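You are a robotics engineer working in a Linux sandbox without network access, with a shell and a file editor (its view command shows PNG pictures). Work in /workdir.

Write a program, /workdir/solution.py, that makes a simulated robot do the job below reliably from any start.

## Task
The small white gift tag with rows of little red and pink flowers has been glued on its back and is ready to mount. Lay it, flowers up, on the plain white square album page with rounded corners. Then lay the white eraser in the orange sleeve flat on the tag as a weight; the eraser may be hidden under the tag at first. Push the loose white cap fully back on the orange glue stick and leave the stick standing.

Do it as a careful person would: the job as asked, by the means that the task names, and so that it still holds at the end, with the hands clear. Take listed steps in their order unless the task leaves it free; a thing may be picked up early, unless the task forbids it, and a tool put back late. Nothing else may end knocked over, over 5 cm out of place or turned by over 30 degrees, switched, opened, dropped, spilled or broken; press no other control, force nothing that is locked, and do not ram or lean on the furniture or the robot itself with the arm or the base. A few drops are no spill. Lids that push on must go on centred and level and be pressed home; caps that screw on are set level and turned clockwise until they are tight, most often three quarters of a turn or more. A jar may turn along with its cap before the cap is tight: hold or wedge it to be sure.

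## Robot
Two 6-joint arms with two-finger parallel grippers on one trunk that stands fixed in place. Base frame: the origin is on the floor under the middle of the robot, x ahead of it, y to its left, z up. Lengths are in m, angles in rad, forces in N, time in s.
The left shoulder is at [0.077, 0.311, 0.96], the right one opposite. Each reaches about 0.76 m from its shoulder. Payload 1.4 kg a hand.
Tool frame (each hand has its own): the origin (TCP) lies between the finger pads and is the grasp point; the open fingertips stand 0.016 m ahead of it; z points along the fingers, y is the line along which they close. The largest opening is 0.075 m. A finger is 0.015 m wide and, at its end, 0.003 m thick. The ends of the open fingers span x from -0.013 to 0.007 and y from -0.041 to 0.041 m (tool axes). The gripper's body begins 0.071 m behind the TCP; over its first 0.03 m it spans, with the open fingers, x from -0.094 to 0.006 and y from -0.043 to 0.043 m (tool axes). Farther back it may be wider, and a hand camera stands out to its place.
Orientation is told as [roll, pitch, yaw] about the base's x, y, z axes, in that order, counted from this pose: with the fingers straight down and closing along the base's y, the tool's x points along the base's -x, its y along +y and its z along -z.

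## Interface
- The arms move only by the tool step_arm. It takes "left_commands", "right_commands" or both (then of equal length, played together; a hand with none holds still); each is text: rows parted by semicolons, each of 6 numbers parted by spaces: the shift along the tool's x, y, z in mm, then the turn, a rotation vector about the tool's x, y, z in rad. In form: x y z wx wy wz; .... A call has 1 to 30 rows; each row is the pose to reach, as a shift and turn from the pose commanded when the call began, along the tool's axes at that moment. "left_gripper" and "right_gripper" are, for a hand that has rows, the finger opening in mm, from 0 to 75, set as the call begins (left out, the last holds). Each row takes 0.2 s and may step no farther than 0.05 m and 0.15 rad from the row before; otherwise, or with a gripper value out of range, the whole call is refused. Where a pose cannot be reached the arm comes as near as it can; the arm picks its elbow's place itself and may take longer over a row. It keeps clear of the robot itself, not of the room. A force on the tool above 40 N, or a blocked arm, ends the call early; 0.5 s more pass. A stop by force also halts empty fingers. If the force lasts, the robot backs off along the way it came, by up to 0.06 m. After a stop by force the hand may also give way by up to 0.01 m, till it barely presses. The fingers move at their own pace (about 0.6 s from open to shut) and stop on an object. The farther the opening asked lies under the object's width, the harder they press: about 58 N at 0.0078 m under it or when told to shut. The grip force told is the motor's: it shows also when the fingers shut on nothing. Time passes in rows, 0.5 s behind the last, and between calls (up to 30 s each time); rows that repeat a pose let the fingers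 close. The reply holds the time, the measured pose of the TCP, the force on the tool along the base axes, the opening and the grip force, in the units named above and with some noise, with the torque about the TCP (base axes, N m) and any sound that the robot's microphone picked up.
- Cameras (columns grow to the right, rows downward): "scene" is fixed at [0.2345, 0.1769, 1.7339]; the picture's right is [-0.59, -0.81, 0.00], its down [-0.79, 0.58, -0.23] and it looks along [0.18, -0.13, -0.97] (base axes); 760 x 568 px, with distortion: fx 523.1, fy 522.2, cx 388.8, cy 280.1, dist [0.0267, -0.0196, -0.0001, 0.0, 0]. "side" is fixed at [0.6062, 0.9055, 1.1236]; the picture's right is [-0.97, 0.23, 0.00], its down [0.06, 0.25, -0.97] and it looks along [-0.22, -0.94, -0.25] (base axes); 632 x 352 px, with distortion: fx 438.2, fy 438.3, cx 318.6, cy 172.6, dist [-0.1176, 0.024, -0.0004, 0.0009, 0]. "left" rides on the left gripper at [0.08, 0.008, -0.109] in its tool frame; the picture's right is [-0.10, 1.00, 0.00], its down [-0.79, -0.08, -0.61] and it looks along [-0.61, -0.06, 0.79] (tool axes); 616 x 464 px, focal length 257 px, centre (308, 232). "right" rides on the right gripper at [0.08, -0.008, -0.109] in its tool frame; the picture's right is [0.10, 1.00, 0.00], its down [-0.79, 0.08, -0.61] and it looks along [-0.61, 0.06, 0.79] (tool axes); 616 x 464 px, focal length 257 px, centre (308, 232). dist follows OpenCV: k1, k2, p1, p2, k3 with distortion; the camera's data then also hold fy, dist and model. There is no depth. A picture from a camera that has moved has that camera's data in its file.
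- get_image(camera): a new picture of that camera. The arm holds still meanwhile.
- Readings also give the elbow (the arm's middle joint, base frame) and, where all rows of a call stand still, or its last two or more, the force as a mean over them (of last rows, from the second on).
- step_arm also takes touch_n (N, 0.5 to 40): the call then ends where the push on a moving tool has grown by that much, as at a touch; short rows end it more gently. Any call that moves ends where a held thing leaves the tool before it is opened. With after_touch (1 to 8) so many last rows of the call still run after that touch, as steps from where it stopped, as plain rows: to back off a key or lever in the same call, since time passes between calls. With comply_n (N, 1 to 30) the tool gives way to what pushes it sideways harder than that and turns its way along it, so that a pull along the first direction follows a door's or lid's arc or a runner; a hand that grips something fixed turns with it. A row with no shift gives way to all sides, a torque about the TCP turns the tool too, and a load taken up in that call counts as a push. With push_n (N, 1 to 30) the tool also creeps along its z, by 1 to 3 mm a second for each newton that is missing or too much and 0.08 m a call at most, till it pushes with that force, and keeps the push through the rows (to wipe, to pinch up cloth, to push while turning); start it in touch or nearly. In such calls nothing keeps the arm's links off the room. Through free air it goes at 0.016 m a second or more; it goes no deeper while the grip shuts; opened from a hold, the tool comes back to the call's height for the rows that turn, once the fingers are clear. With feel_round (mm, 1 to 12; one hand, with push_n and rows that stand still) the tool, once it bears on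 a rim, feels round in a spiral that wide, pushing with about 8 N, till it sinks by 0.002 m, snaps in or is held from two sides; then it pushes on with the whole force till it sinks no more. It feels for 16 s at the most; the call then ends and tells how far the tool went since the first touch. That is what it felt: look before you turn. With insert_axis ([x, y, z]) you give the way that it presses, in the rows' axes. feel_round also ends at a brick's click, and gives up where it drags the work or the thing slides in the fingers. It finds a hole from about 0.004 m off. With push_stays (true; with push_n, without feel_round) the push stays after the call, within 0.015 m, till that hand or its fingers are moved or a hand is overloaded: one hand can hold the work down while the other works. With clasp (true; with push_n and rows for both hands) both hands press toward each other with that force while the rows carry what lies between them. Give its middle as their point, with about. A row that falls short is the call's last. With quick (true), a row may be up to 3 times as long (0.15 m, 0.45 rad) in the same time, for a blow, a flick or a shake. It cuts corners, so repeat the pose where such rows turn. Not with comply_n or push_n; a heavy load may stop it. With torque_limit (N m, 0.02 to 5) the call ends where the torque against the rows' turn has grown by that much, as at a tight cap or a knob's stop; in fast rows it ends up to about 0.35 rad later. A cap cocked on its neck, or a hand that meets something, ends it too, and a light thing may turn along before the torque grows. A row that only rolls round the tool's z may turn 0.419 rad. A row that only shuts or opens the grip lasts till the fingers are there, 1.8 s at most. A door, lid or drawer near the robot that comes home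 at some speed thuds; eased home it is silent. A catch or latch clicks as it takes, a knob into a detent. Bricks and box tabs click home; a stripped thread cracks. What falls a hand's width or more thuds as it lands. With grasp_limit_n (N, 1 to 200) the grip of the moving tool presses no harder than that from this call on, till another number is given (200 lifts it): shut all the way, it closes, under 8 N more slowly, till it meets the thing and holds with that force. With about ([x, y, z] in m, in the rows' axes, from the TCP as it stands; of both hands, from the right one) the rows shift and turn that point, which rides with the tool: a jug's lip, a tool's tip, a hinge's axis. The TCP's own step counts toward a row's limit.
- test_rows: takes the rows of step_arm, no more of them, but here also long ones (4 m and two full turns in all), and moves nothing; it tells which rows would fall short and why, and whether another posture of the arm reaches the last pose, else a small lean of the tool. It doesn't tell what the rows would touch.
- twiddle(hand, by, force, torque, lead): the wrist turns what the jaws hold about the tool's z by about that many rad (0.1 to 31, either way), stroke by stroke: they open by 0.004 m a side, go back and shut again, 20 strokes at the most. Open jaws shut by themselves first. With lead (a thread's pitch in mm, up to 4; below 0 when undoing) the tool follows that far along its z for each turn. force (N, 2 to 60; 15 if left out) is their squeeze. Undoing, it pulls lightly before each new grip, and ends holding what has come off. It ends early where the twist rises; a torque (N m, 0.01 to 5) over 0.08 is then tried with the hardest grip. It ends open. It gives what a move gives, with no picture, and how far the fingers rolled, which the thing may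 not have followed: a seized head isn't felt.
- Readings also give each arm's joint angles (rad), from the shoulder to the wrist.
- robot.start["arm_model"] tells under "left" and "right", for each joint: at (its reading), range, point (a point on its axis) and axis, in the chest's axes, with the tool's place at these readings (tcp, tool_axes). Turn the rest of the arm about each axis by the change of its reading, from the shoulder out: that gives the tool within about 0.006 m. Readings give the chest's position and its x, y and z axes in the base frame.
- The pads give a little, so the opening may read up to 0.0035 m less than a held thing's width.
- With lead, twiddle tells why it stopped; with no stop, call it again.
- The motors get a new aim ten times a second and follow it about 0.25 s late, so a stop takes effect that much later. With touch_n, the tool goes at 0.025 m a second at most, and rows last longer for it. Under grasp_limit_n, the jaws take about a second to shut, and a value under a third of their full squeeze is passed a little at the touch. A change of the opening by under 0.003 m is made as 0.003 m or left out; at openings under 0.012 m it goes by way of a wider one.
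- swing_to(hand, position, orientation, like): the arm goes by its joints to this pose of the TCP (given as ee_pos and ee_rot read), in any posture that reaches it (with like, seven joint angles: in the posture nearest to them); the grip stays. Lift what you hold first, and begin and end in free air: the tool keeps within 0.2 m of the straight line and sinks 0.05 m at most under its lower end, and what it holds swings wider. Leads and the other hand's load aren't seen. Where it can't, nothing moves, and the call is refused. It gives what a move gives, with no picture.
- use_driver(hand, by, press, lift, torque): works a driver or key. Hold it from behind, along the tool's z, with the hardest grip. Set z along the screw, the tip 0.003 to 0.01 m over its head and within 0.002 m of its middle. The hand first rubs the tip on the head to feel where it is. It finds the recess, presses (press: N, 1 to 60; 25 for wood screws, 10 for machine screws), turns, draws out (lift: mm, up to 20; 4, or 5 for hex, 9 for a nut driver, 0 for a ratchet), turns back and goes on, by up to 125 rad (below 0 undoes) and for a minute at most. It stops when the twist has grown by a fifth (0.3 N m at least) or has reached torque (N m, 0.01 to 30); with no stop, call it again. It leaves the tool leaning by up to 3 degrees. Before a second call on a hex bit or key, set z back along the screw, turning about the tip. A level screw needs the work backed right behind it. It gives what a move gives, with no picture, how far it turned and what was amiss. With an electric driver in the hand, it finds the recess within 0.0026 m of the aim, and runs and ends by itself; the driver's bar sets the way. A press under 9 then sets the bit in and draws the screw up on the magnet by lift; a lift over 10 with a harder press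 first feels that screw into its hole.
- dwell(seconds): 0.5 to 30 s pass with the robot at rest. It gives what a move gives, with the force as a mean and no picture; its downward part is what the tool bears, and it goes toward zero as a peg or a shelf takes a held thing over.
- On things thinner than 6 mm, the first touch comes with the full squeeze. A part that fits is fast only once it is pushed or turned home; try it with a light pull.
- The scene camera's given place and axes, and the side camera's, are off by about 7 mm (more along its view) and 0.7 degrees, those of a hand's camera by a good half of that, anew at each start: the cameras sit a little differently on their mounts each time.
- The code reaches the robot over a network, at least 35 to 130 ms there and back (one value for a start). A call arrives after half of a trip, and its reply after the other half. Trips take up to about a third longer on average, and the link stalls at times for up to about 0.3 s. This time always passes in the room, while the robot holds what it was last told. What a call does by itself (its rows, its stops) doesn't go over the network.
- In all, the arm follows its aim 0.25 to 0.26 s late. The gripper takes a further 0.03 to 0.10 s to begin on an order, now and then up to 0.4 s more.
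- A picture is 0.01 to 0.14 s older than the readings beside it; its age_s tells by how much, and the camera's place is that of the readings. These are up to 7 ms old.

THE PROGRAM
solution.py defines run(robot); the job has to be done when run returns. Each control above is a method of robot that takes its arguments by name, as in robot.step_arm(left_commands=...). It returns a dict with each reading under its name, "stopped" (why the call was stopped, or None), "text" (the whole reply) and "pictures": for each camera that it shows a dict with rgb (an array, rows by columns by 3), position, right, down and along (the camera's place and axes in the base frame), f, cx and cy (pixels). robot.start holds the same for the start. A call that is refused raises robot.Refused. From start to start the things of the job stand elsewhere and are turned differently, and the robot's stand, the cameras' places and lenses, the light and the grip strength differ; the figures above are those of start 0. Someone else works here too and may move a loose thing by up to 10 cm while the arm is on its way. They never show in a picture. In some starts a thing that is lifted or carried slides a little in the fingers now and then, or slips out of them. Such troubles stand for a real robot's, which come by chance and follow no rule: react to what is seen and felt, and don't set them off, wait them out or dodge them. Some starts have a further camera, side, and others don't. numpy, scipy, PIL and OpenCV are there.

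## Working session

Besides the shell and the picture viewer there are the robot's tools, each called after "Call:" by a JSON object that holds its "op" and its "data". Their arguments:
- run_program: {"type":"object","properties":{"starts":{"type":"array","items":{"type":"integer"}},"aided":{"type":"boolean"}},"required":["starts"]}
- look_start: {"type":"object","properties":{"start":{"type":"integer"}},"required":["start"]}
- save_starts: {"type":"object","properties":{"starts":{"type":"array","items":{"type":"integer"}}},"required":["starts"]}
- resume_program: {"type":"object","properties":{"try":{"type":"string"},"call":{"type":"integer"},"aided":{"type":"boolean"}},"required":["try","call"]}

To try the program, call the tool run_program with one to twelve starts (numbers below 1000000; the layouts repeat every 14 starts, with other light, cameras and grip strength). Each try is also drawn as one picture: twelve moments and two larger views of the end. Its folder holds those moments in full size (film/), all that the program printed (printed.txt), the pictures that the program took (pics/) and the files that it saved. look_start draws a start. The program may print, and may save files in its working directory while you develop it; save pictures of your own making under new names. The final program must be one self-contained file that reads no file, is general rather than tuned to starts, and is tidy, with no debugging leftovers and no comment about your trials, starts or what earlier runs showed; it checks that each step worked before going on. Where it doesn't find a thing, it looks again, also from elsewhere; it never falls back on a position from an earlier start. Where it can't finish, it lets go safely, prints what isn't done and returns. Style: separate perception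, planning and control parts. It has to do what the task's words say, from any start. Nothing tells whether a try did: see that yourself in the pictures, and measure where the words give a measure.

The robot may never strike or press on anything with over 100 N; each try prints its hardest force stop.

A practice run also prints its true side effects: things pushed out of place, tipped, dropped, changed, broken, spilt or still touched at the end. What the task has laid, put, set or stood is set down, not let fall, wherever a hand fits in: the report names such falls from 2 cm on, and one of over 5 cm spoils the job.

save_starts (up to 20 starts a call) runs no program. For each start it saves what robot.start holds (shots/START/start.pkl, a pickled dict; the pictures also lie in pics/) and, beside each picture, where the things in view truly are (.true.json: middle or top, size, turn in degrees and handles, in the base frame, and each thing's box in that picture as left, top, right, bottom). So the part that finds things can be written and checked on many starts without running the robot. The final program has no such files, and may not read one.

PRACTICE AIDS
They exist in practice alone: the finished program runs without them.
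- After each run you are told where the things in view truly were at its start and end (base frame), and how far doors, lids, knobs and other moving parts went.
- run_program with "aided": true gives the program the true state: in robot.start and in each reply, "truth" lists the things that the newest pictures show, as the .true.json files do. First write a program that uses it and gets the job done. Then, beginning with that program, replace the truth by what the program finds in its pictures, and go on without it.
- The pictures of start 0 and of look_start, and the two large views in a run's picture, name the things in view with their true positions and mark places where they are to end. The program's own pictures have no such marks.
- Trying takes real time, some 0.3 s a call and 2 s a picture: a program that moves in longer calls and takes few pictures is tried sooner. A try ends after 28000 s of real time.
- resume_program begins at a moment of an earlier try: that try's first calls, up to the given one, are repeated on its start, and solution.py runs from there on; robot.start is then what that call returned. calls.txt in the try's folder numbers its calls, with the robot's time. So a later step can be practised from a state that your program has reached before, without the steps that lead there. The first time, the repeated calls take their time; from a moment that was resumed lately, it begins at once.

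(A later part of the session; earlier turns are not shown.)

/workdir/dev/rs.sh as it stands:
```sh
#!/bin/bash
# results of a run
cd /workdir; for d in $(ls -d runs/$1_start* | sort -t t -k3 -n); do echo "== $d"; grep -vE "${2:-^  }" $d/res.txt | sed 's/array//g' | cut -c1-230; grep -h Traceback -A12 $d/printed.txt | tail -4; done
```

```bash
cd /workdir; cat src/50_planning.py src/60_control.py dev/hooks.py dev/load.py dev/show.py dev/v1.py
```

```text
# ======================================================================================
# Planning: hand poses, and the choice between them
# ======================================================================================

SAFE_HEIGHT = TABLE + 0.14    # the tool passes over everything in the work area
TAG_OPENING = 14 * MM
TAG_AHEAD = 42 * MM           # how far the held tag stands out of the fingertips
CAP_OPENING = 46 * MM
HOOK_TILT = 22                # degrees that the cap leans while it is hooked over the neck


class Attitude:
    """How a hand is turned: where its fingers head, how steeply they dip, and its roll."""

    def __init__(self, yaw, dip, roll=0.0):
        self.yaw, self.dip, self.ahead = yaw, dip, heading(yaw)
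        along = np.cos(dip) * self.ahead - np.sin(dip) * UP
        self.rotation = turn(along * roll) @ axes_from(along, heading(yaw + np.pi / 2))

    def at(self, place, ahead, up, point=(0, 0, 0)):
        """The tool pose with its point this many mm ahead of the place and above the table."""
        target = np.r_[place[:2], TABLE] + MM * (ahead * self.ahead + up * UP)
        return make_pose(target - self.rotation @ point, self.rotation)


class Pinch(Attitude):
    """One finger above the other, to hold a card by its faces."""

    def __init__(self, yaw, dip):
        super().__init__(yaw, dip, np.pi / 2)

    def tip_at(self, place, ahead, up, opening=TAG_OPENING):
        """The same for the inner edge of the lower fingertip."""
        return self.at(place, ahead, up, (0, -opening / 2, FINGERTIP))

    def laying(self, page, lift=0.0):
        """The held tag's far edge is this many mm over its place on the page."""
        return shifted(self.lowering(page, self.dip, 0), lift * MM * UP)

    def lowering(self, page, slope, opening):
        """The tag slopes by this angle from the fingertip down to its far edge, which is in place."""
        ahead, up = 25 - TAG_AHEAD / MM * np.cos(slope), 1 + TAG_AHEAD / MM * np.sin(slope)
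        return self.tip_at(page[:3, 3], ahead, up, opening)


def filled(corners):
    """The corners of a convex part and points between them."""
    shares = np.linspace(0, 1, 6)[:, None]
    return np.vstack([first + shares * (second - first) for first, second in combinations(corners, 2)])


HAND_BODY = MM * np.vstack([filled(np.array(list(product(*spans)), float)) for spans in (
    ((7, -94), (-50, 50), (-68, -120)), ((0, -90), (-40, 40), (-120, -220)),
    ((0, 92), (-18, 18), (-100, -122)))])


def clearance(poses, opening, obstacles):
    """The hand's least distance from standing things, each (foot, height), and from the table."""
    fingers = np.vstack([filled(hull) for hull in Fingers(opening).hulls[:4]])
    body = np.vstack([apply(pose, HAND_BODY) for pose in poses])
    points = np.vstack([body] + [apply(pose, fingers) for pose in poses])
    gaps = [np.maximum(np.hypot(*(points - foot)[:, :2].T) - 14 * MM, points[:, 2] - TABLE - height).min()
            for foot, height in obstacles]
    return min(gaps + [3 * (body[:, 2].min() - TABLE)])


def between(start, end, count):
    return [nudged(start, step_between(start, end) * (k + 1) / count) for k in range(count)]


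class Planner:
    """Chooses for one arm the attitudes that it reaches with room to spare, clear of obstacles."""

    def __init__(self, kinematics, obstacles):
        self.kinematics, self.obstacles = kinematics, obstacles

    def outward(self, pose):
        return bearing(pose[:3, 3] - self.kinematics.base)

    def comfort(self, poses, opening, passed=()):
        """1 where all is well with room to spare, below 0 where the poses can't be taken."""
        margin = min(self.kinematics.posture(pose)[1] for pose in poses)
        return min(1, margin / 0.15, clearance([*poses, *passed], opening, self.obstacles) / 0.02)

    @staticmethod
    def best(options, comfort, what):
        """Of the options, each (drawback, choice), the one with the most comfort for its drawback."""
        top_score, top_choice = -np.inf, None
        for drawback, choice in sorted(options, key=lambda option: option[0]):
            if 1 - drawback <= top_score:
                break
            ease = comfort(choice)
            if ease > 0 and ease - drawback > top_score:
                top_score, top_choice = ease - drawback, choice
        if top_choice is None:
            raise Trouble(f"the arm finds no way to {what}")
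        say("  plan", what, "score %.2f" % top_score, [(round(a.yaw / DEG), round(a.dip / DEG)) for a in np.atleast_1d(top_choice)])  # DEV
        return top_choice

    def looking(self, place):
        """A pose at the safe height from which the hand's camera sees the place and what lies round it."""
        poses = [Attitude(self.outward(place), dip * DEG).at(place[:3, 3], -back, (SAFE_HEIGHT - TABLE) / MM)
                 for dip, back in ((66, 40), (58, 65), (50, 100), (42, 150), (36, 200))]
        return next((pose for pose in poses if self.kinematics.posture(pose)[1] > 0.05), poses[-1])

    def tag_pick(self, tag):
        """The lower finger goes under a long edge of the tag."""
        options = [((dip - 31) / 30 + abs(skew) / 60, Pinch(yaw_of(tag) + side + skew * DEG, dip * DEG))
                   for side in (0, np.pi) for dip in (31, 35, 40, 45) for skew in (0, -15, 15)]
        return self.best(options, lambda pinch: self.comfort(
            [pinch.tip_at(tag[:3, 3], -36, 4), pinch.tip_at(tag[:3, 3], -15, 45)], TAG_OPENING), "take the tag")

    def tag_lay(self, page, start):
        """The tag is to lie square with the page."""
        yaws = [(yaw_of(page) + side * np.pi / 2 + skew * DEG, abs(skew))
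                for side in range(4) for skew in (0, -10, 10, -20, 20, -32, 32, 45)]
        options = [(skew / 70 + (dip - 31) / 60 + abs(wrapped(yaw - self.outward(page))) / 5, Pinch(yaw, dip * DEG))
                   for yaw, skew in yaws for dip in (31, 40, 50) if np.cos(yaw - self.outward(page)) > 0.3]
        return self.best(options, lambda pinch: self.comfort(
            [pinch.laying(page, 30), pinch.laying(page), pinch.tip_at(page[:3, 3], -45, 10)],
            TAG_OPENING, between(start, pinch.laying(page, 30), 4)), "lay the tag")

    def facing(self, yaw, pose):
        """Of the two ways along a line, the one that leads away from the shoulder."""
        return self.outward(pose) + wrapped(yaw - self.outward(pose), np.pi)

    def eraser_lays(self, tag, dip):
        return [(abs(skew) / 90, Attitude(self.facing(yaw_of(tag), tag) + skew * DEG, dip))
                for skew in (0, -12, 12, -24, 24, -45, 45)]

    def eraser_comfort(self, attitude, place):
        return self.comfort([attitude.at(place[:3, 3], 0, up) for up in (17, 55)], 75 * MM)

    def eraser_pick(self, eraser, tag):
        """It is taken by its ends, with a dip at which it can be laid along the tag, too."""
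        yaw = self.facing(yaw_of(eraser) + np.pi / 2, eraser)
        options = [(abs(dip - 62) / 80 + drawback, (Attitude(yaw, dip * DEG), laying))
                   for dip in (82, 72, 62, 55, 48, 42, 37) for drawback, laying in self.eraser_lays(tag, dip * DEG)]
        return self.best(options, lambda pair: min(map(self.eraser_comfort, pair, (eraser, tag))),
                         "move the eraser")[0]

    def eraser_lay(self, tag, dip):
        return self.best(self.eraser_lays(tag, dip), lambda laying: self.eraser_comfort(laying, tag), "lay the eraser")

    def capping_comfort(self, stick, dip):
        return self.kinematics.posture(Attitude(self.outward(stick), dip).at(stick[:3, 3], 0, 136))[1] / 0.12

    def cap_pick(self, cap, stick):
        """It is taken with a dip at which it can be held over the stick, too."""
        options = [((66 - dip) / 60 + abs(skew) / 150, Attitude(self.outward(cap) + skew * DEG, dip * DEG))
                   for dip in (66, 62, 58, 54, 50, 45, 40) for skew in (0, -25, 25, -50, 50, -80, 80)]
        return self.best(options, lambda taking: min(
            self.comfort([taking.at(cap[:3, 3], 0, up) for up in (28, 70)], CAP_OPENING),
            self.capping_comfort(stick, taking.dip)), "move the cap")

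# ======================================================================================
# Control
# ======================================================================================

JOINT_STIFFNESS = np.array([80.0, 80.0, 80.0, 10.0, 10.0, 10.0])    # N m per rad


def snap(robot, camera):
    reply = robot.get_image(camera=camera)
    note_truth(reply)  # DEV
    return reply["pictures"][camera]


class Arm:
    """One arm with its gripper and camera. It leads each joint by that joint's friction."""

    def __init__(self, robot, side):
        self.robot, self.side = robot, side
        self.kinematics = Kinematics(robot.start, side)
        self.lean, self.rise, self.lean_doubt, self.rise_doubt = np.eye(3), 0.0, 4 * DEG, 12 * MM
        self.sounds = ""
        self.load = None      # the pose of what the fingers hold, in the tool frame
        self.source = None    # the tool's pose where it took that
        self.read(robot.start)
        self.aim, self.parked = self.reading, False
        self.mount = fit_mount(robot.start["pictures"][side], side, self.opening)

    def read(self, reply):
        def reading(name):
            return np.array(reply[f"{self.side}_{name}"], float)

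        rotation = Rotation.from_euler("xyz", reading("ee_rot")).as_matrix() @ FINGERS_DOWN
        self.reading = make_pose(reading("ee_pos"), rotation)
        near = reading("joint angles")[self.kinematics.moving]
        self.joints = self.kinematics.solve(self.reading, near)[0]
        self.opening, self.force = float(reading("width")), reading("force")
        self.sounds, self.parked = self.sounds + str(reply.get("heard", "")), False
        record(self, reply)  # DEV
        if reply["stopped"]:
            self.aim = self.reading
            raise Trouble(f"the {self.side} arm was stopped ({reply['stopped']})")

    @property
    def pose(self):
        """The tool's pose: its reading, corrected by what the camera has shown."""
        return make_pose(self.reading[:3, 3] + self.rise * UP, self.lean @ self.reading[:3, :3])

    def as_read(self, pose):
        return make_pose(pose[:3, 3] - self.rise * UP, self.lean.T @ pose[:3, :3])

    def level_by(self, seen, height, tilt_too):
        """Corrects the readings by a thing known to stand upright at this height; gives its pose."""
        relative = inverse(self.pose) @ seen
        if tilt_too:
            self.lean, self.lean_doubt = turn(np.cross(seen[:3, 2], UP)) @ self.lean, 1.5 * DEG
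        self.rise += height - (self.pose @ relative)[2, 3]
        self.rise_doubt = 3 * MM
        say("    level rise %.1f" % (self.rise / MM), "lean", turn_of(self.lean) / DEG)  # DEV
        return self.pose @ relative

    def look(self):
        picture = snap(self.robot, self.side)
        view = View(picture, self.pose @ self.mount, self.lean_doubt, self.rise_doubt)
        keep(view, picture, self)  # DEV
        for hull in Fingers(self.opening).hulls:
            view.hide(apply(self.pose, hull), 2)
        return view

    def friction(self):
        """How far each joint trails its aim; the shoulder's share grows with its load."""
        wrist = self.kinematics.chain(self.joints)[1][3]
        reach = level_distance(wrist, self.kinematics.base)
        return np.array([2.5, 4 + 27 * reach, 6.0, 4.0, 4.5, 4.5]) * 1e-3

    def play(self, poses, opening=None, **options):
        """Commands these poses, one to a row."""
        path, last = [], self.aim
        for pose in poses:
            step = step_between(last, pose)
            parts = int(max(np.linalg.norm(step[:3]) / 0.045, np.linalg.norm(step[3:]) / 0.14)) + 1
            path += between(last, pose, parts)
            last = pose
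        if opening is not None:
            options[f"{self.side}_gripper"] = float(np.clip(opening / MM, 0, 75))
        for first in range(0, len(path), 30):
            rows = [step_between(np.eye(4), inverse(self.aim) @ pose) for pose in path[first:first + 30]]
            text = "; ".join("%.3f %.3f %.3f %.6f %.6f %.6f" % (*row[:3] / MM, *row[3:]) for row in rows)
            reply = self.robot.step_arm(**{f"{self.side}_commands": text}, **options)
            self.aim = path[first + len(rows) - 1]
            self.read(reply)

    def follow(self, poses, hold=0, **options):
        """Leads the tool through these poses."""
        friction, joints, aims = self.friction(), self.joints, []
        lead = np.zeros(6)
        for pose in poses:
            following = self.kinematics.solve(self.as_read(pose), joints)[0]
            lead = np.clip(lead + (following - joints) / 0.002 * friction, -friction, friction)
            joints = following
            aims.append(self.kinematics.forward(joints + lead))
        self.play(aims + aims[-1:] * hold, **options)

    def move(self, *goals, pace=0.012, **options):
        """Goes straight from goal to goal, by pace metres a row."""
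        path = [self.pose]
        for goal in goals:
            step = step_between(path[-1], goal)
            rows = int(max(np.linalg.norm(step[:3]) / pace, np.linalg.norm(step[3:]) / 0.08)) + 1
            path += between(path[-1], goal, rows)
        self.follow(path[1:], **options)

    def settle(self, goal, tolerance, point=(0, 0, 0), tries=6):
        """Corrects until the tool's point lies within the tolerance (level, upward) of the goal."""
        for _ in range(tries):
            before = apply(self.pose, point)
            miss = apply(goal, point) - before
            if np.hypot(*miss[:2]) <= tolerance[0] and abs(miss[2]) <= tolerance[1]:
                return
            self.move(goal, pace=0.005)
            if np.linalg.norm(miss) > 3 * MM and np.linalg.norm(apply(self.pose, point) - before) < 0.5 * MM:
                goal = shifted(goal, 1.5 * MM * UP)    # it rests on something
                self.move(shifted(goal, 2 * MM * UP), pace=0.005)
                res("  rests")  # DEV
        if np.linalg.norm(apply(goal, point) - apply(self.pose, point)) > 6 * MM:
            raise Trouble(f"the {self.side} hand does not get to its place")

    def press(self, poses, point, force):
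        """Takes these poses while it pushes straight down through the tool's point, by leading the
        soft joints beyond them."""
        joints, goals = self.joints, []
        for pose in poses:
            joints = self.kinematics.solve(self.as_read(pose), joints)[0]
            torques = self.kinematics.jacobian(joints, point)[1][:3].T @ (-force * UP)
            goals.append(joints + torques / JOINT_STIFFNESS + self.friction() * [0, 0.8, 0.4, 0, 0, 0])
        start = self.kinematics.solve(self.aim, self.joints)[0]
        ramp = [start + (goals[0] - start) * share for share in (0.25, 0.5, 0.75)]
        self.play([self.kinematics.forward(aim) for aim in ramp + goals + goals[-1:]])

    def grip(self, opening, rows=2, **options):
        self.play([self.aim] * rows, opening, **options)

    def swing(self, pose):
        """Goes through free air by the joints; afterwards the commanded pose is known exactly."""
        joints = self.kinematics.posture(self.as_read(pose))[0]
        goal = self.kinematics.forward(joints)
        like = np.zeros(len(self.kinematics.moving))
        like[self.kinematics.moving] = joints
        angles = Rotation.from_matrix(goal[:3, :3] @ FINGERS_DOWN).as_euler("xyz")
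        reply = self.robot.swing_to(hand=self.side, position=goal[:3, 3].tolist(),
                                    orientation=angles.tolist(), like=like.tolist())
        self.aim, self.rise_doubt = goal, max(self.rise_doubt, 6 * MM)
        self.read(reply)

    def climb(self):
        """Rises to the safe height, drawing back where the arm's reach asks for it."""
        if self.pose[2, 3] < SAFE_HEIGHT - 0.02:
            self.move(self.aloft(self.pose))

    def aloft(self, pose):
        raised = shifted(pose, max(0, SAFE_HEIGHT - pose[2, 3]) * UP)
        inward = unit((self.kinematics.base - pose[:3, 3]) * [1, 1, 0])
        options = [shifted(raised, back * inward) for back in (0, 0.02, 0.04, 0.07)]
        return next((option for option in options if self.kinematics.posture(option)[1] > 0), raised)

    def travel(self, pose):
        """Goes to a pose by way of the safe height."""
        self.climb()
        self.swing(self.aloft(pose))
        if pose[2, 3] < SAFE_HEIGHT - 0.01:
            self.move(pose, hold=1)

    def park(self):
        """Takes the hand out of the other arm's and the scene camera's way."""
        if not self.parked:
            self.climb()
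            self.swing(make_pose([0.27, 0.47 if self.side == "left" else -0.47, 1.0], FINGERS_DOWN))
            self.parked = True

import pickle as _pickle
np.set_printoptions(precision=2, suppress=True, linewidth=170)
_PICS, _MOVES = [], []
def say(*a):
    with open("dev.txt", "a") as f: print(*a, file=f)
def record(arm, reply):
    if hasattr(arm, "aim"):
        _MOVES.append((arm.side, reply["t"], arm.aim, arm.pose, arm.joints, arm.force, arm.opening))
        arm.raw = reply; arm.torque = np.array(reply[arm.side + "_wrist_torque"]); arm.lead = arm.kinematics.solve(arm.aim, arm.joints)[0] - arm.joints
        say("   ", arm.side[0], "t %.1f" % reply["t"], "p", (arm.pose[:3, 3] / MM).round(1), "lag", (step_between(arm.reading, arm.aim)[:3] / MM).round(1),
            "lead", (arm.lead * 1e3).round(0), "F", arm.force, "w %.1f" % (arm.opening / MM), "g", reply[arm.side + "_grip_force"], reply["stopped"] or "", reply.get("heard", ""))
        extra = [l for l in reply["text"].splitlines() if not l.startswith(("left", "right", "chest", "t:"))]
        if extra: say("    TEXT", extra)
def keep(view, picture, arm=None):
    k = len(_PICS); _PICS.append(1)
    say("    PIC", k, arm.side if arm else "scene")
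    with open("pics.pkl", "ab") as f:
        _pickle.dump(dict(truth={n: t for n, t in _LAST.items() if n in ('floral tag', 'album page', 'eraser', 'glue stick', 'glue stick cap')}, picture=picture, pose=view.pose, side=arm and arm.side, tool=arm and arm.pose, joints=arm and arm.joints, opening=arm and arm.opening, mount=arm and arm.mount), f)
def truth(r): return {t["name"]: t for t in r["truth"]}
def peek(robot, cam, names=None):
    r = robot.get_image(camera=cam); keep(View(r["pictures"][cam]), r["pictures"][cam])
    for n, t in truth(r).items():
        if names and n in names: say("    TRUE", n, t["centre"], t.get("size"), t.get("yaw"), t.get("tilt"), t.get("foot_top_z"))
    return truth(r)
def hand_axes(yaw, dip, roll):
    z = np.cos(dip) * heading(yaw) - np.sin(dip) * UP
    return turn(z * roll) @ axes_from(z, heading(yaw + np.pi / 2))
def res(*a):
    say('RES',*a)
    with open('res.txt','a') as f: print(*a,file=f)
_TRUTH = {}
def note_truth(reply):
    global _LAST
    _LAST = {t["name"]: t for t in reply.get("truth", [])}; _TRUTH.update(_LAST)
def true_offset(robot, a, b):
    if a not in _TRUTH or b not in _TRUTH: return ""
    return "true", (np.array(_TRUTH[a]["centre"]) - _TRUTH[b]["centre"]) / MM, _TRUTH[a]["yaw"], _TRUTH[b]["yaw"]
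def true_all(robot):
    return " ".join("%s%s%s/%s" % (n.split()[-1], (np.array(_TRUTH[n]["centre"]) / MM).round().astype(int).tolist(), round(_TRUTH[n]["yaw"]), _TRUTH[n].get("tilt")) for n in ("floral tag", "album page", "eraser", "glue stick", "glue stick cap") if n in _TRUTH).replace(", ", ",")
def true_cap(robot):
    if "truth" not in robot.start: return ""
    t=_LAST; c=t.get('glue stick cap'); st=t.get('glue stick'); return c and (c['centre'][2],c['tilt']),st and st['tilt']
import glob,pickle,json,os,sys
_src=''.join(open(f).read() for f in sorted(glob.glob('/workdir/src/[0-9]*.py')))
exec(compile(_src,'all','exec'))
np.set_printoptions(precision=2,suppress=True,linewidth=170)
def start(s): return pickle.load(open(f'/workdir/shots/{s}/start.pkl','rb'))
def true_things(s):
    th={}
    for f in glob.glob(f'/workdir/shots/{s}/pics/*.true.json'):
        for t in json.load(open(f))['things']: th[t['name']]=t
    return th
def draw(view,items,scale=3,pad=25,box=None):
    im=cv2.resize(view.rgb.astype('uint8')[...,::-1],None,fx=scale,fy=scale,interpolation=cv2.INTER_CUBIC); allp=[]
    for k,(shape,pose) in enumerate(items):
        o=shape.outline(apply(inverse(pose),view.pose[:3,3])); _,px,n=o.seen(view,pose); allp.append(px)
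        for p,ok in zip(px,view.shows(px)): cv2.circle(im,tuple(np.round((p+.5)*scale-.5).astype(int).clip(-9999,9999).tolist()),1,[(0,255,0),(255,255,0),(255,0,255),(0,255,255)][k%4] if ok else (0,0,255),-1)
    if box is None:
        a=np.vstack(allp); box=np.r_[a.min(0)-pad,a.max(0)+pad]
    b=(np.array(box).clip(0,None)*scale).astype(int)
    return im[b[1]:b[3],b[0]:b[2]]
sys.path.insert(0,'/workdir')
from mont import mont
def record(*a): pass
def keep(*a): pass
def say(*a): pass
def res(*a): pass
def pics(run):
    out=[]
    with open(f'/workdir/runs/{run}/pics.pkl','rb') as f:
        while True:
            try: out.append(pickle.load(f))
            except EOFError: return out
def view_of(p):
    v=View(p['picture'],p['pose'])
    if p['side']:
        for hull in Fingers(p['opening']).hulls: v.hide(apply(p['tool'],hull),2)
    return v
from load import *
run=sys.argv[1]; P=pics(run); ks=[int(a) for a in sys.argv[3:]] or [k for k,p in enumerate(P) if p['side']]
sc=float(sys.argv[2]); ims=[]
for k in ks:
    im=P[k]['picture']['rgb'][...,::-1].copy()
    if P[k]['side']: im=im[70:400,110:510].copy()
    cv2.putText(im,str(k),(5,20),0,.7,(0,255,0),2); ims.append(im)
mont(ims,'v/a.png',max(1,min(len(ims),int(1300/(400*sc)))),sc)
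from load import *
# usage: v1.py run:k ...  crops round the hand's middle
ims=[]
for a in sys.argv[1:]:
    run,k=a.split(':'); p=pics(run)[int(k)]
    im=p['picture']['rgb'][...,::-1][85:285,235:385]
    im=cv2.resize(im,None,fx=2.8,fy=2.8,interpolation=cv2.INTER_CUBIC); cv2.putText(im,a[4:],(5,20),0,.7,(0,255,0),2); ims.append(im)
mont(ims,'v/a.png',3,1)
```

```bash
cd /workdir; ls runs | grep 031; dev/rs.sh 031 XXX | head -150
```

```text
031_start10
031_start11
031_start12
031_start13
031_start4
031_start7
031_start8
031_start9
== runs/031_start4
TROUBLE the tag does not lie on the page tag[588,-78,760]-92/0 page[586,-77,761]-80/0 eraser[500,210,766]-90/0 stick[453,-326,803]-100/0 cap[440,-200,777]-90/0
TROUBLE the floral tag is no longer in its place tag[588,-78,760]-92/0 page[586,-77,761]-80/0 eraser[500,210,766]-90/0 stick[453,-326,803]-100/0 cap[440,-200,777]-90/0
TROUBLE the floral tag is no longer in its place tag[588,-78,760]-92/0 page[586,-77,761]-80/0 eraser[500,210,766]-90/0 stick[453,-326,803]-100/0 cap[440,-200,777]-90/0
TROUBLE the floral tag is no longer in its place tag[588,-78,760]-92/0 page[586,-77,761]-80/0 eraser[500,210,766]-90/0 stick[453,-326,803]-100/0 cap[440,-200,777]-90/0
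TROUBLE the floral tag is no longer in its place tag[588,-78,760]-92/0 page[586,-77,761]-80/0 eraser[500,210,766]-90/0 stick[453,-326,803]-100/0 cap[440,-200,777]-90/0
TROUBLE the floral tag is no longer in its place tag[588,-78,760]-92/0 page[586,-77,761]-80/0 eraser[500,210,766]-90/0 stick[453,-326,803]-100/0 cap[440,-200,777]-90/0
  over neck [ 0.26  0.03 -7.71] (([-12.,   1.,  58.]),)
  over neck [-0.    1.19  0.56] (([-13.,   0.,  50.]),)
  depth 1.1 tilt [2.61 0.46 0.  ]  ((0.853, 0), 3)
  depth 5.6 tilt [-2.09  0.24  0.  ]  ((0.848, 1), 1)
  depth 8.6 tilt [-1.95  0.17  0.  ]  ((0.845, 1), 2)
  depth 11.7 tilt [-0.65  0.05  0.  ]  ((0.842, 1), 0)
  depth 12.9 tilt [0.16 0.11 0.  ] snap ((0.841, 1), 0)
  depth 12.7 tilt [-0.13  0.14  0.  ] snap ((0.841, 0), 0)
END tag[588,-78,760]-92/0 page[586,-77,761]-80/0 eraser[500,210,766]-90/0 stick[452,-326,803]-100/0 cap[452,-326,841]-111/0
== runs/031_start7
tag on page [-2.45 -2.95] -1 ('true', ([ 0., -1.,  1.]), -148.0, 34.0)
  eraser z [-2.13  0.45 26.81] (([-2.,  1., 27.]),)
  eraser z [-4.37 -0.58 13.24] (([-4.,  0., 14.]),)
eraser [-1.44  1.31  0.68] ('true', ([-4., -1.,  6.]), -147.0, -148.0)
  over neck [-2.3   1.1   1.54] (([-11.,   0.,  49.]),)
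  over neck [ 2.98  0.36 -0.68] (([-14.,   1.,  51.]),)
  depth -1.9 tilt [-1.82 -0.97  0.  ]  ((0.857, 2), 0)
  depth 3.9 tilt [-2.2 -1.1  0. ]  ((0.853, 3), 0)
  depth 3.5 tilt [-0.5  -0.07  0.  ]  ((0.853, 3), 2)
  depth 3.2 tilt [1.31 0.35 0.  ]  ((0.853, 2), 4)
  depth 2.0 tilt [0.76 0.   0.  ]  ((0.853, 2), 2)
  depth 2.0 tilt [-0.57 -0.14  0.  ]  ((0.853, 2), 1)
  depth 0.9 tilt [ 1.25 -0.55  0.  ]  ((0.853, 2), 3)
  depth -10.2 tilt [-0.65 -0.83  0.  ]  ((0.861, 2), 0)
TROUBLE the cap does not go over the neck tag[446,26,761]-148/0 page[446,27,760]34/0 eraser[442,25,767]-147/0 stick[515,-344,803]-141/0 cap[519,-343,861]-116/2
  over neck [-1.88 -1.61  0.21] (([-8.,  3., 50.]),)
  over neck [-3.4   0.09  0.63] (([-10.,   1.,  51.]),)
  over neck [1.18 0.93 1.78] (([-14.,   1.,  49.]),)
  rests
  over neck [-2.77  0.13 -2.52] (([-12.,   2.,  54.]),)
  over neck [2.23 0.02 2.02] (([-17.,   2.,  49.]),)
  depth -1.0 tilt [-0.87 -0.94  0.  ]  ((0.858, 1), 0)
  depth 2.5 tilt [-6.28 -0.12  0.  ]  ((0.853, 2), 0)
  depth 15.5 tilt [-4.21  0.98  0.  ]  ((0.853, 1), 2)
  depth 8.5 tilt [-1.4   0.22  0.  ]  ((0.853, 1), 1)
  depth 8.3 tilt [-1.93 -0.07  0.  ]  ((0.852, 1), 1)
  depth 8.3 tilt [-1.65 -0.03  0.  ]  ((0.852, 1), 0)
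  depth 8.2 tilt [-1.45 -0.1   0.  ]  ((0.852, 1), 0)
  depth 8.1 tilt [-1.49 -0.13  0.  ]  ((0.852, 1), 1)
  depth 16.9 tilt [-6.36  0.92  0.  ]  ((0.851, 4), 1)
  depth 14.5 tilt [-1.92  1.13  0.  ]  ((0.851, 7), 0)
TROUBLE the capped glue stick is not to be seen tag[446,26,761]-148/0 page[446,27,760]34/0 eraser[442,25,767]-147/0 stick[515,-344,803]-141/0 cap[419,-317,773]-106/89
TROUBLE the capped glue stick is not to be seen tag[446,26,761]-148/0 page[446,27,760]34/0 eraser[442,25,767]-147/0 stick[515,-344,803]-141/0 cap[419,-317,773]-106/89
END tag[446,26,761]-148/0 page[446,27,760]34/0 eraser[442,25,767]-147/0 stick[515,-344,803]-141/0 cap[419,-317,773]-106/89
== runs/031_start8
tag on page [3.44 3.2 ] 0 ('true', ([4., 3., 1.]), -64.0, 118.0)
  rests
  eraser z [ 2.08  3.35 25.4 ] (([ 3.,  3., 25.]),)
  eraser z [ 1.76  3.97 10.86] (([ 3.,  4., 11.]),)
eraser [-0.78  0.09  0.76] ('true', ([0., 0., 6.]), -62.0, -64.0)
TROUBLE the cap is no longer in its place tag[575,98,761]-64/0 page[571,95,760]118/0 eraser[575,98,767]-62/0 stick[464,-254,803]128/0 cap[490,-200,777]-90/0
TROUBLE the cap is no longer in its place tag[575,98,761]-64/0 page[571,95,760]118/0 eraser[575,98,767]-62/0 stick[464,-254,803]128/0 cap[490,-200,777]-90/0
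TROUBLE the cap is no longer in its place tag[575,98,761]-64/0 page[571,95,760]118/0 eraser[575,98,767]-62/0 stick[464,-254,803]128/0 cap[490,-200,777]-90/0
TROUBLE the cap is no longer in its place tag[575,98,761]-64/0 page[571,95,760]118/0 eraser[575,98,767]-62/0 stick[464,-254,803]128/0 cap[490,-200,777]-90/0
TROUBLE the cap is no longer in its place tag[575,98,761]-64/0 page[571,95,760]118/0 eraser[575,98,767]-62/0 stick[464,-254,803]128/0 cap[490,-200,777]-90/0
TROUBLE the cap is no longer in its place tag[575,98,761]-64/0 page[571,95,760]118/0 eraser[575,98,767]-62/0 stick[464,-254,803]128/0 cap[490,-200,777]-90/0
END tag[575,98,761]-64/0 page[571,95,760]118/0 eraser[575,98,767]-62/0 stick[464,-254,803]128/0 cap[490,-200,777]-90/0
== runs/031_start9
tag on page [-0.96 -2.54] 0 ('true', ([ 0., -2.,  1.]), -115.0, 67.0)
  eraser z [ 1.69 -0.58 22.27] (([ 0.,  0., 27.]),)
  eraser z [-0.48 -0.05 16.45] (([-2.,  0., 21.]),)
eraser [-3.6   2.62  0.91] ('true', ([-4.,  1.,  6.]), -113.0, -115.0)
  over neck [-0.81 -1.15 -6.47] (([-11.,  -4.,  57.]),)
  over neck [-0.3  -0.47 -0.46] (([-11.,  -5.,  51.]),)
  depth 0.1 tilt [1.74 0.47 0.  ]  ((0.853, 1), 2)
  depth 4.6 tilt [-1.6   0.49  0.  ]  ((0.849, 2), 1)
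  depth 6.5 tilt [-0.95  0.32  0.  ]  ((0.846, 2), 1)
  depth 8.6 tilt [-0.5   0.34  0.  ]  ((0.844, 2), 1)
  depth 11.2 tilt [0.1  0.29 0.  ]  ((0.842, 2), 0)
  depth 11.8 tilt [1.48 0.1  0.  ] snap ((0.841, 2), 1)
  depth 11.5 tilt [1.44 0.05 0.  ] snap ((0.841, 1), 1)
END tag[500,14,761]-115/0 page[500,16,760]67/0 eraser[496,15,767]-113/0 stick[444,-126,803]-147/0 cap[444,-126,841]-89/0
== runs/031_start10
tag on page [ 1.25 -3.85] 0 ('true', ([ 1., -1.,  1.]), -91.0, 90.0)
  eraser z [ 1.47 -2.75 23.92] (([ 2., -3., 24.]),)
  eraser z [ 3.22 -3.02  7.97] (([ 1., -3., 12.]),)
eraser [-3.01  0.53  0.18] ('true', ([-3., -3.,  6.]), -91.0, -91.0)
  over neck [ 1.18  1.92 -9.11] (([-14.,  -3.,  60.]),)
  over neck [-1.04 -2.28  2.09] (([-13.,   0.,  49.]),)
  over neck [ 1.27 -0.74 -0.36] (([-14.,  -1.,  51.]),)
  depth 4.5 tilt [2.98 0.81 0.  ]  ((0.849, 1), 3)
  depth 8.7 tilt [-0.7   0.69  0.  ]  ((0.845, 2), 1)
  depth 11.3 tilt [-0.35  0.44  0.  ]  ((0.842, 1), 1)
  depth 13.1 tilt [ 0.42 -0.08  0.  ] snap ((0.841, 1), 1)
  depth 12.9 tilt [ 0.3  -0.16  0.  ] snap ((0.841, 1), 1)
END tag[490,-50,761]-91/0 page[489,-49,760]90/0 eraser[487,-53,767]-91/0 stick[490,-258,803]-103/0 cap[490,-258,841]-100/0
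== runs/031_start11
tag on page [ 2.55 -0.98] 1 ('true', ([2., 2., 1.]), -84.0, -85.0)
TROUBLE the left arm was stopped (stopped in row 10 (left hand): the held thing left the tool; the commanded pose is now the measured one) tag[525,36,761]-84/0 page[523,34,760]-85/0 eraser[499,210,784]-90/0 stick[622,-227,803]18/0
TROUBLE the load has slipped out of the fingers tag[525,36,761]-84/0 page[523,34,760]-85/0 eraser[499,210,784]-90/0 stick[622,-227,803]18/0 cap[440,-200,777]-90/0
  eraser z [ 2.18 -2.46 20.94] (([ 1., -3., 26.]),)
SLID [ 2.45 -0.03  2.11  0.06  2.65  0.03]
  eraser z [-1.61 -0.83 14.9 ] (([ 0., -1., 14.]),)
eraser [ 0.5  -0.16 -0.23] ('true', ([ 1., -4.,  6.]), -85.0, -84.0)
  over neck [ 0.2   1.5  -5.77] (([-12.,  -3.,  57.]),)
  over neck [-1.07  3.8   2.76] (([-14.,  -5.,  49.]),)
  over neck [ 1.01  0.46 -0.87] (([-15.,  -1.,  52.]),)
  depth 0.3 tilt [ 1.06 -1.65  0.  ]  ((0.853, 2), 0)
  depth 6.3 tilt [-0.83 -1.94  0.  ]  ((0.847, 3), 2)
  depth 11.1 tilt [ 1.62 -1.52  0.  ]  ((0.842, 2), 1)
  depth 12.6 tilt [ 1.68 -0.55  0.  ] snap ((0.841, 2), 2)
  depth 12.6 tilt [ 1.3  -0.45  0.  ] snap ((0.841, 2), 2)
END tag[525,36,761]-84/0 page[523,34,760]-85/0 eraser[526,32,767]-85/0 stick[621,-227,803]17/0 cap[621,-227,841]-103/0
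== runs/031_start12
tag on page [-1.12  4.3 ] 14 ('true', ([-1.,  6.,  1.]), -137.0, -149.0)
  eraser z [-1.3   6.62 25.82] (([-2.,  6., 26.]),)
  eraser z [-1.99  5.7   7.86] (([-4.,  6.,  8.]),)
eraser [-3.01  0.48  0.29] ('true', ([-4., -2.,  6.]), -124.0, -137.0)
SLID [ 0.39 -0.58  0.2   0.02  3.02 -0.09]
  over neck [-1.88  1.78 -3.79] (([-12.,  -6.,  55.]),)
  over neck [-0.22 -0.87  0.83] (([-16.,  -5.,  50.]),)
  depth 3.1 tilt [-0.43  0.3   0.  ]  ((0.853, 2), 0)
  depth 3.1 tilt [-0.22 -0.96  0.  ]  ((0.853, 1), 1)
  depth 3.2 tilt [ 0.08 -0.85  0.  ]  ((0.853, 1), 1)
  depth 2.8 tilt [ 4.54 -0.97  0.  ]  ((0.853, 2), 4)
  depth 2.8 tilt [ 1.92 -0.79  0.  ]  ((0.852, 1), 2)
  depth 2.6 tilt [ 1.49 -0.61  0.  ]  ((0.852, 1), 1)
  depth 2.5 tilt [ 3.28 -0.91  0.  ]  ((0.852, 2), 3)
  depth -6.7 tilt [1.19 0.42 0.  ]  ((0.859, 2), 0)
TROUBLE the cap does not go over the neck tag[676,-2,761]-137/0 page[676,-9,760]-149/0 eraser[672,-4,767]-124/0 stick[543,-143,803]-72/0 cap[545,-144,859]-89/2
  over neck [-1.58  1.34 -4.71] (([-11.,  -5.,  56.]),)
  over neck [ 1.73 -1.08  1.74] (([-15.,  -4.,  49.]),)
  over neck [ 0.51 -0.91  1.21] (([-14.,  -4.,  50.]),)
  depth 1.9 tilt [-0.11 -0.03  0.  ]  ((0.853, 1), 0)
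  depth 1.8 tilt [ 0.34 -0.02  0.  ]  ((0.853, 1), 0)
  depth 2.1 tilt [2.46 0.   0.  ]  ((0.853, 1), 2)
  depth 1.5 tilt [3.87 0.15 0.  ]  ((0.853, 1), 3)
  depth 1.2 tilt [ 3.04 -0.62  0.  ]  ((0.853, 1), 3)
  depth 1.4 tilt [ 2.57 -0.84  0.  ]  ((0.852, 1), 2)
  depth 11.3 tilt [ 1.27 -0.4   0.  ]  ((0.842, 2), 1)
  depth 10.7 tilt [ 1.3  -0.63  0.  ]  ((0.842, 1), 1)
  depth 12.4 tilt [ 1.39 -0.45  0.  ] snap ((0.841, 1), 1)
  depth 12.1 tilt [ 1.35 -0.39  0.  ] snap ((0.841, 1), 1)
END tag[676,-2,761]-137/0 page[676,-9,760]-149/0 eraser[672,-4,767]-124/0 stick[538,-144,803]-71/0 cap[538,-144,841]-89/0
== runs/031_start13
  rests
tag on page [ 3.73 -1.85] -1 ('true', ([1., 0., 1.]), -70.0, -159.0)
  eraser z [-1.84 -5.71 34.25] (([ 2., -5., 29.]),)
  eraser z [ 0.97 -4.62 12.46] (([ 5., -5.,  9.]),)
eraser [-1.14 -2.1   7.69] ('true', ([ 6., -3.,  6.]), -71.0, -70.0)
SLID [ 3.02  0.08  1.27 -0.   -1.38  0.03]
TROUBLE the glue stick is no longer in its place tag[565,61,761]-70/0 page[564,61,760]-159/0 eraser[571,58,767]-71/0 stick[610,-207,803]-128/0 cap[600,-211,859]-97/19
  over neck [ 3.41 -1.96 -5.39] (([-11.,   0.,  54.]),)
```

```bash
cd /workdir; sed 's/array//g' runs/031_start4/dev.txt | cut -c1-200 | head -90
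```

```text
    r t 1.4 p [ 271.5 -472.1  995.9] lag [-1.5  2.1  4.1] lead [  0. -11.  -5.  13.  -4.   2.] F [ 1.6  0.3 -0.5] w 75.0 g 0.1  
    PIC 0 scene
    fits floral tag [(0.95, 1.0, 1), (0.69, 1.0, 1)]
    fits album page [(0.99, 1.0, 1), (0.75, 1.0, 1)]
    fits glue stick [(0.8, 1.0, 1), (0.46, 1.0, 0), (0.46, 1.0, 0)]
    fits cap [(0.84, 1.0, 1), (0.84, 1.0, 1), (0.46, 1.0, 1)]
    l t 3.2 p [467.5 204.6 906.3] lag [-1.9  0.5 -6.3] lead [-0. 14.  2.  2.  0.  5.] F [-0.2 -0.7  1.6] w 75.0 g 0.2  
    PIC 1 left
    fits floral tag [(0.95, 1.0, 1), (0.95, 1.0, 1), (0.68, 1.0, 1)]
    level rise 3.3 lean [-0.57 -1.86  0.  ]
    l t 4.6 p [466.5 204.1 907. ] lag [-0.9  1.  -3.7] lead [-1.  7.  3. -1.  3.  3.] F [ 0.  -1.2  1.2] w 14.4 g 0.1  
  plan take the tag score 1.00 [(0, 31)]
    l t 6.0 p [449.7 211.7 898.8] lag [-2.1  0.9  1.2] lead [ 3. -9.  8.  1.  6. -3.] F [ 4.  -1.  -1.3] w 14.4 g 0.0  
    l t 8.4 p [447.1 212.9 802. ] lag [ 1.4 -1.1  0.7] lead [ 2.  5. -4. -7.  4. -6.] F [-1.3  0.9  2.7] w 14.4 g 0.1  
    PIC 2 left
    fits floral tag [(0.92, 0.82, 1), (0.92, 0.82, 1), (0.92, 0.82, 1)]
    level rise 8.5 lean [-1.32 -1.6   0.01]
  track floral tag [ 3.32 -2.69  0.   -0.   -0.    0.14]
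  plan take the tag score 1.00 [(0, 31)]
    l t 10.6 p [456.3 210.5 777.3] lag [ 1.7  0.6 -0.3] lead [-1.  9. -6. -9.  6. -2.] F [-2.2 -0.2  2.5] w 14.4 g 0.2  
    l t 11.4 p [457.3 209.5 778.5] lag [ 1.1 -0.7  2.9] lead [ 1. -7.  0. -3.  3.  5.] F [ 0.3  0.4 -1.2] w 14.4 g 0.1  
    PIC 3 left
    fits floral tag [(0.9, 0.86, 1), (0.9, 0.86, 1), (0.9, 0.86, 1)]
    level rise 8.8 lean [-1.16 -1.86  0.01]
  track floral tag [ 0.85  0.94  0.   -0.    0.    0.2 ]
    l t 12.4 p [459.5 210.3 778.7] lag [ 3.9 -1.   4. ] lead [-3. -9. -8.  7. -2. -2.] F [-2.1  0.3 -0.6] w 14.4 g 0.0  
    l t 14.1 p [479.3 209.9 779.5] lag [-0.3  1.4 -4.6] lead [-4. 10. -6. 12. -5. -7.] F [-1.4 -0.3  2.9] w 14.4 g 0.1  
    l t 15.1 p [478.  211.2 784.3] lag [0.4 0.6 2. ] lead [-3. -8.  3.  3. -4. -8.] F [ 0.1 -1.6 -2.4] w 14.4 g 0.1  
    l t 16.7 p [478.  211.4 794.3] lag [-0.8  0.2  0.2] lead [-0. -7.  1. 14. -2. -1.] F [ 1.1 -0.5 -2.4] w 0.0 g 11.7  
    l t 18.6 p [477.2 211.7 818.5] lag [-0.2  0.2  2.9] lead [ -0. -13.   3.  10.  -0.  -0.] F [ 1.3 -1.3 -2.6] w 0.0 g 12.3  
    PIC 4 left
    ridge 2.16
    PIC 5 scene
    fits album page [(0.99, 1.0, 1), (0.75, 1.0, 1)]
  plan lay the tag score 0.63 [(300, 31)]
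    l t 24.6 p [569.2 -54.7 816.1] lag [-1.7 -2.8 -5.1] lead [  3.  13. -12.  11.  -7.  -1.] F [-3.4  3.2  1.4] w 0.0 g 12.1  
    PIC 6 left
    fits album page [(0.69, 0.87, 1), (0.69, 0.87, 1), (0.61, 0.67, 1)]
    fits album page [(0.95, 0.87, 1), (0.73, 0.87, 1)]
    level rise 6.9 lean [-0.51 -1.19  0.  ]
  track album page [-1.53 15.2   0.   -0.   -0.   -0.68]
  plan lay the tag score 0.73 [(360, 31)]
    l t 28.2 p [565.2 -77.9 798.3] lag [-1.6 -0.  -5.9] lead [  3.  15. -10.   4.   6.   6.] F [-4.6  6.1  2.2] w 0.0 g 11.6  
    PIC 7 left
    fits album page [(0.99, 0.58, 1), (0.99, 0.58, 1), (0.98, 0.58, 1)]
    level rise 3.3 lean [-1.48 -1.6   0.01]
  track album page [1.39 1.44 0.   0.   0.   0.42]
    l t 29.2 p [567.9 -76.3 790.8] lag [-1.2  2.7 -8.4] lead [-0. 19. -8.  5.  8. -3.] F [ 1.9 -3.1 -0.2] w 0.0 g 11.8  
    l t 30.4 p [567.6 -76.  789.9] lag [-0.9  2.4 -7.5] lead [-0. 17. -5. -0.  7. -4.] F [-4.2  4.3  2.8] w 8.0 g 0.1  
    l t 33.0 p [543.8 -76.3 784.3] lag [ 0.2 -2.9  9.7] lead [  4. -15.  -1.  -1.  11.  10.] F [ 4.7 -5.3 -2.3] w 14.1 g 0.0  
    l t 34.3 p [535.1 -76.9 814.9] lag [-0.1 -1.   6.9] lead [  2. -11.  -6.  15.   5.   4.] F [ 5.  -6.3 -2.7] w 14.1 g 0.1  
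    l t 36.5 p [535.6 -76.3 814.4] lag [-0.6 -1.6  7.4] lead [  3. -12.  -5.  15.   4.   4.] F [-0.6  1.7  0.9] w 74.9 g 0.1  
    l t 38.7 p [535.8 -75.4 899.3] lag [ 0.8 -2.2 12.2] lead [  1. -15. -14.   9.   2.   4.] F [ 3.7 -5.7 -3. ] w 74.9 g 0.1  
    l t 39.9 p [536.5 -35.4 894.2] lag [ 1.9 -4.2  5.8] lead [  2. -25.  33. -35.  -5.   7.] F [ 0.2  0.5 -0.3] w 74.9 g 0.0  
    PIC 8 left
    fits album page [(0.98, 1.0, 1), (0.98, 1.0, 1), (0.76, 1.0, 1)]
    level rise 19.4 lean [-2.91 -4.84 -0.01]
    PIC 9 left
    flowers []
RES TROUBLE the tag does not lie on the page tag[588,-78,760]-92/0 page[586,-77,761]-80/0 eraser[500,210,766]-90/0 stick[453,-326,803]-100/0 cap[440,-200,777]-90/0
    l t 42.0 p [534.8 -32.1 932.4] lag [-0.  -2.1  5.1] lead [  3.  12. -42.  20.   1.  -2.] F [-4.5  2.4 -1.2] w 74.9 g 0.0  
    l t 42.8 p [534.7 -32.7 932.7] lag [ 0.1 -1.5  4.8] lead [  3.  17. -52.  27.   2.  -1.] F [-0.8  0.4  0.2] w 74.9 g 0.1  
    l t 43.9 p [528.4 -30.  906.3] lag [-3.7  0.7 -6.3] lead [  0.  18. -17.  23.  -6.   4.] F [-0.7  0.5 -0.1] w 74.9 g 0.0  
    PIC 10 left
    fits album page [(0.28, 1.0, 1), (0.25, 1.0, 1), (0.15, 1.0, 1)]
    fits album page []
    l t 45.7 p [268.8 469.1 995.1] lag [1.2 0.9 4.9] lead [ -2.  -8. -14.   7.  -2.  -0.] F [4.3 0.2 1. ] w 74.9 g 0.0  
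    PIC 11 scene
    fits album page [(0.99, 1.0, 1), (0.74, 1.0, 1)]
    l t 47.4 p [507.8 -37.  903.9] lag [ 3.6  2.6 -3.9] lead [-9. 11. -4. -4. -4.  5.] F [-3.6  2.1 -0.9] w 74.9 g 0.0  
    PIC 12 left
    fits album page [(0.99, 1.0, 1), (0.85, 1.0, 1), (0.72, 1.0, 1)]
    level rise 1.6 lean [-0.84 -1.84 -0.02]
    PIC 13 left
    flowers []
    PIC 14 scene
    fits floral tag [(0.32, 1.0, 0), (0.31, 1.0, 0)]
    fits album page [(0.99, 1.0, 1), (0.75, 1.0, 1)]
    fits glue stick [(0.4, 1.0, 0), (0.38, 1.0, 0), (0.27, 1.0, 0)]
    fits cap [(0.31, 1.0, 1), (0.29, 1.0, 0), (0.28, 1.0, 1)]
    l t 50.1 p [272.2 471.9 998.7] lag [-2.2 -1.9  1.3] lead [-3. -6.  2.  9. -8. -1.] F [5.8 2.8 2.5] w 74.9 g 0.1  
    PIC 15 scene
    fits floral tag []
    l t 51.4 p [422.5 301.3 903.8] lag [-2.3 -1.3 -3.8] lead [ 2.  7.  5.  2. -2.  7.] F [-0.5  0.1  1.7] w 74.9 g 0.0  
    PIC 16 left
    fits floral tag [(0.1, 1.0, 0), (0.08, 1.0, 0), (0.06, 1.0, 0)]
    fits floral tag [(0.27, 0.84, 1), (0.23, 0.96, 1)]
    l t 52.7 p [387.1 148.5 901.5] lag [-0.7 -0.7 -1.5] lead [ 2.  5. -1.  1. -1. -1.] F [-0.9  1.8 -0.2] w 74.9 g 0.1  
    PIC 17 left
    fits floral tag [(0.08, 1.0, 0), (0.08, 1.0, 0), (0.06, 1.0, 0)]
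```

```bash
cd /workdir; python3 dev/show.py 031_start4 1.0 4 6 7 8 10 12; ls runs/031_start4 runs/031_start4/film; cat runs/031_start4/calls.txt | head -40 | cut -c1-150
```

```text
runs/031_start4:
calls.txt
dev.txt
film
film.png
pics
pics.pkl
printed.txt
res.txt
solution.py

runs/031_start4/film:
00_0s.png
01_14s.png
02_37s.png
03_48s.png
04_70s.png
05_82s.png
06_96s.png
07_117s.png
08_140s.png
09_159s.png
10_191s.png
11_205s.png
1 1.4 s swing_to
2 1.5 s get_image
3 3.2 s swing_to
4 3.3 s get_image
5 4.6 s step_arm
6 6.0 s swing_to
7 8.4 s step_arm
8 8.5 s get_image
9 10.6 s step_arm
10 11.4 s step_arm
11 11.5 s get_image
12 12.4 s step_arm
13 14.1 s step_arm
14 15.1 s step_arm
15 16.7 s step_arm
16 18.6 s step_arm
17 18.7 s get_image
18 18.8 s get_image
19 24.6 s step_arm
20 24.6 s get_image
21 28.2 s step_arm
22 28.3 s get_image
23 29.2 s step_arm
24 30.4 s step_arm
25 33.0 s step_arm
26 34.3 s step_arm
27 36.5 s step_arm
28 38.7 s step_arm
29 39.9 s swing_to
30 40.0 s get_image
31 40.2 s get_image
32 42.0 s step_arm
33 42.8 s step_arm
34 43.9 s swing_to
35 44.0 s get_image
36 45.7 s swing_to
37 45.8 s get_image
38 47.4 s swing_to
39 47.5 s get_image
40 47.7 s get_image
```

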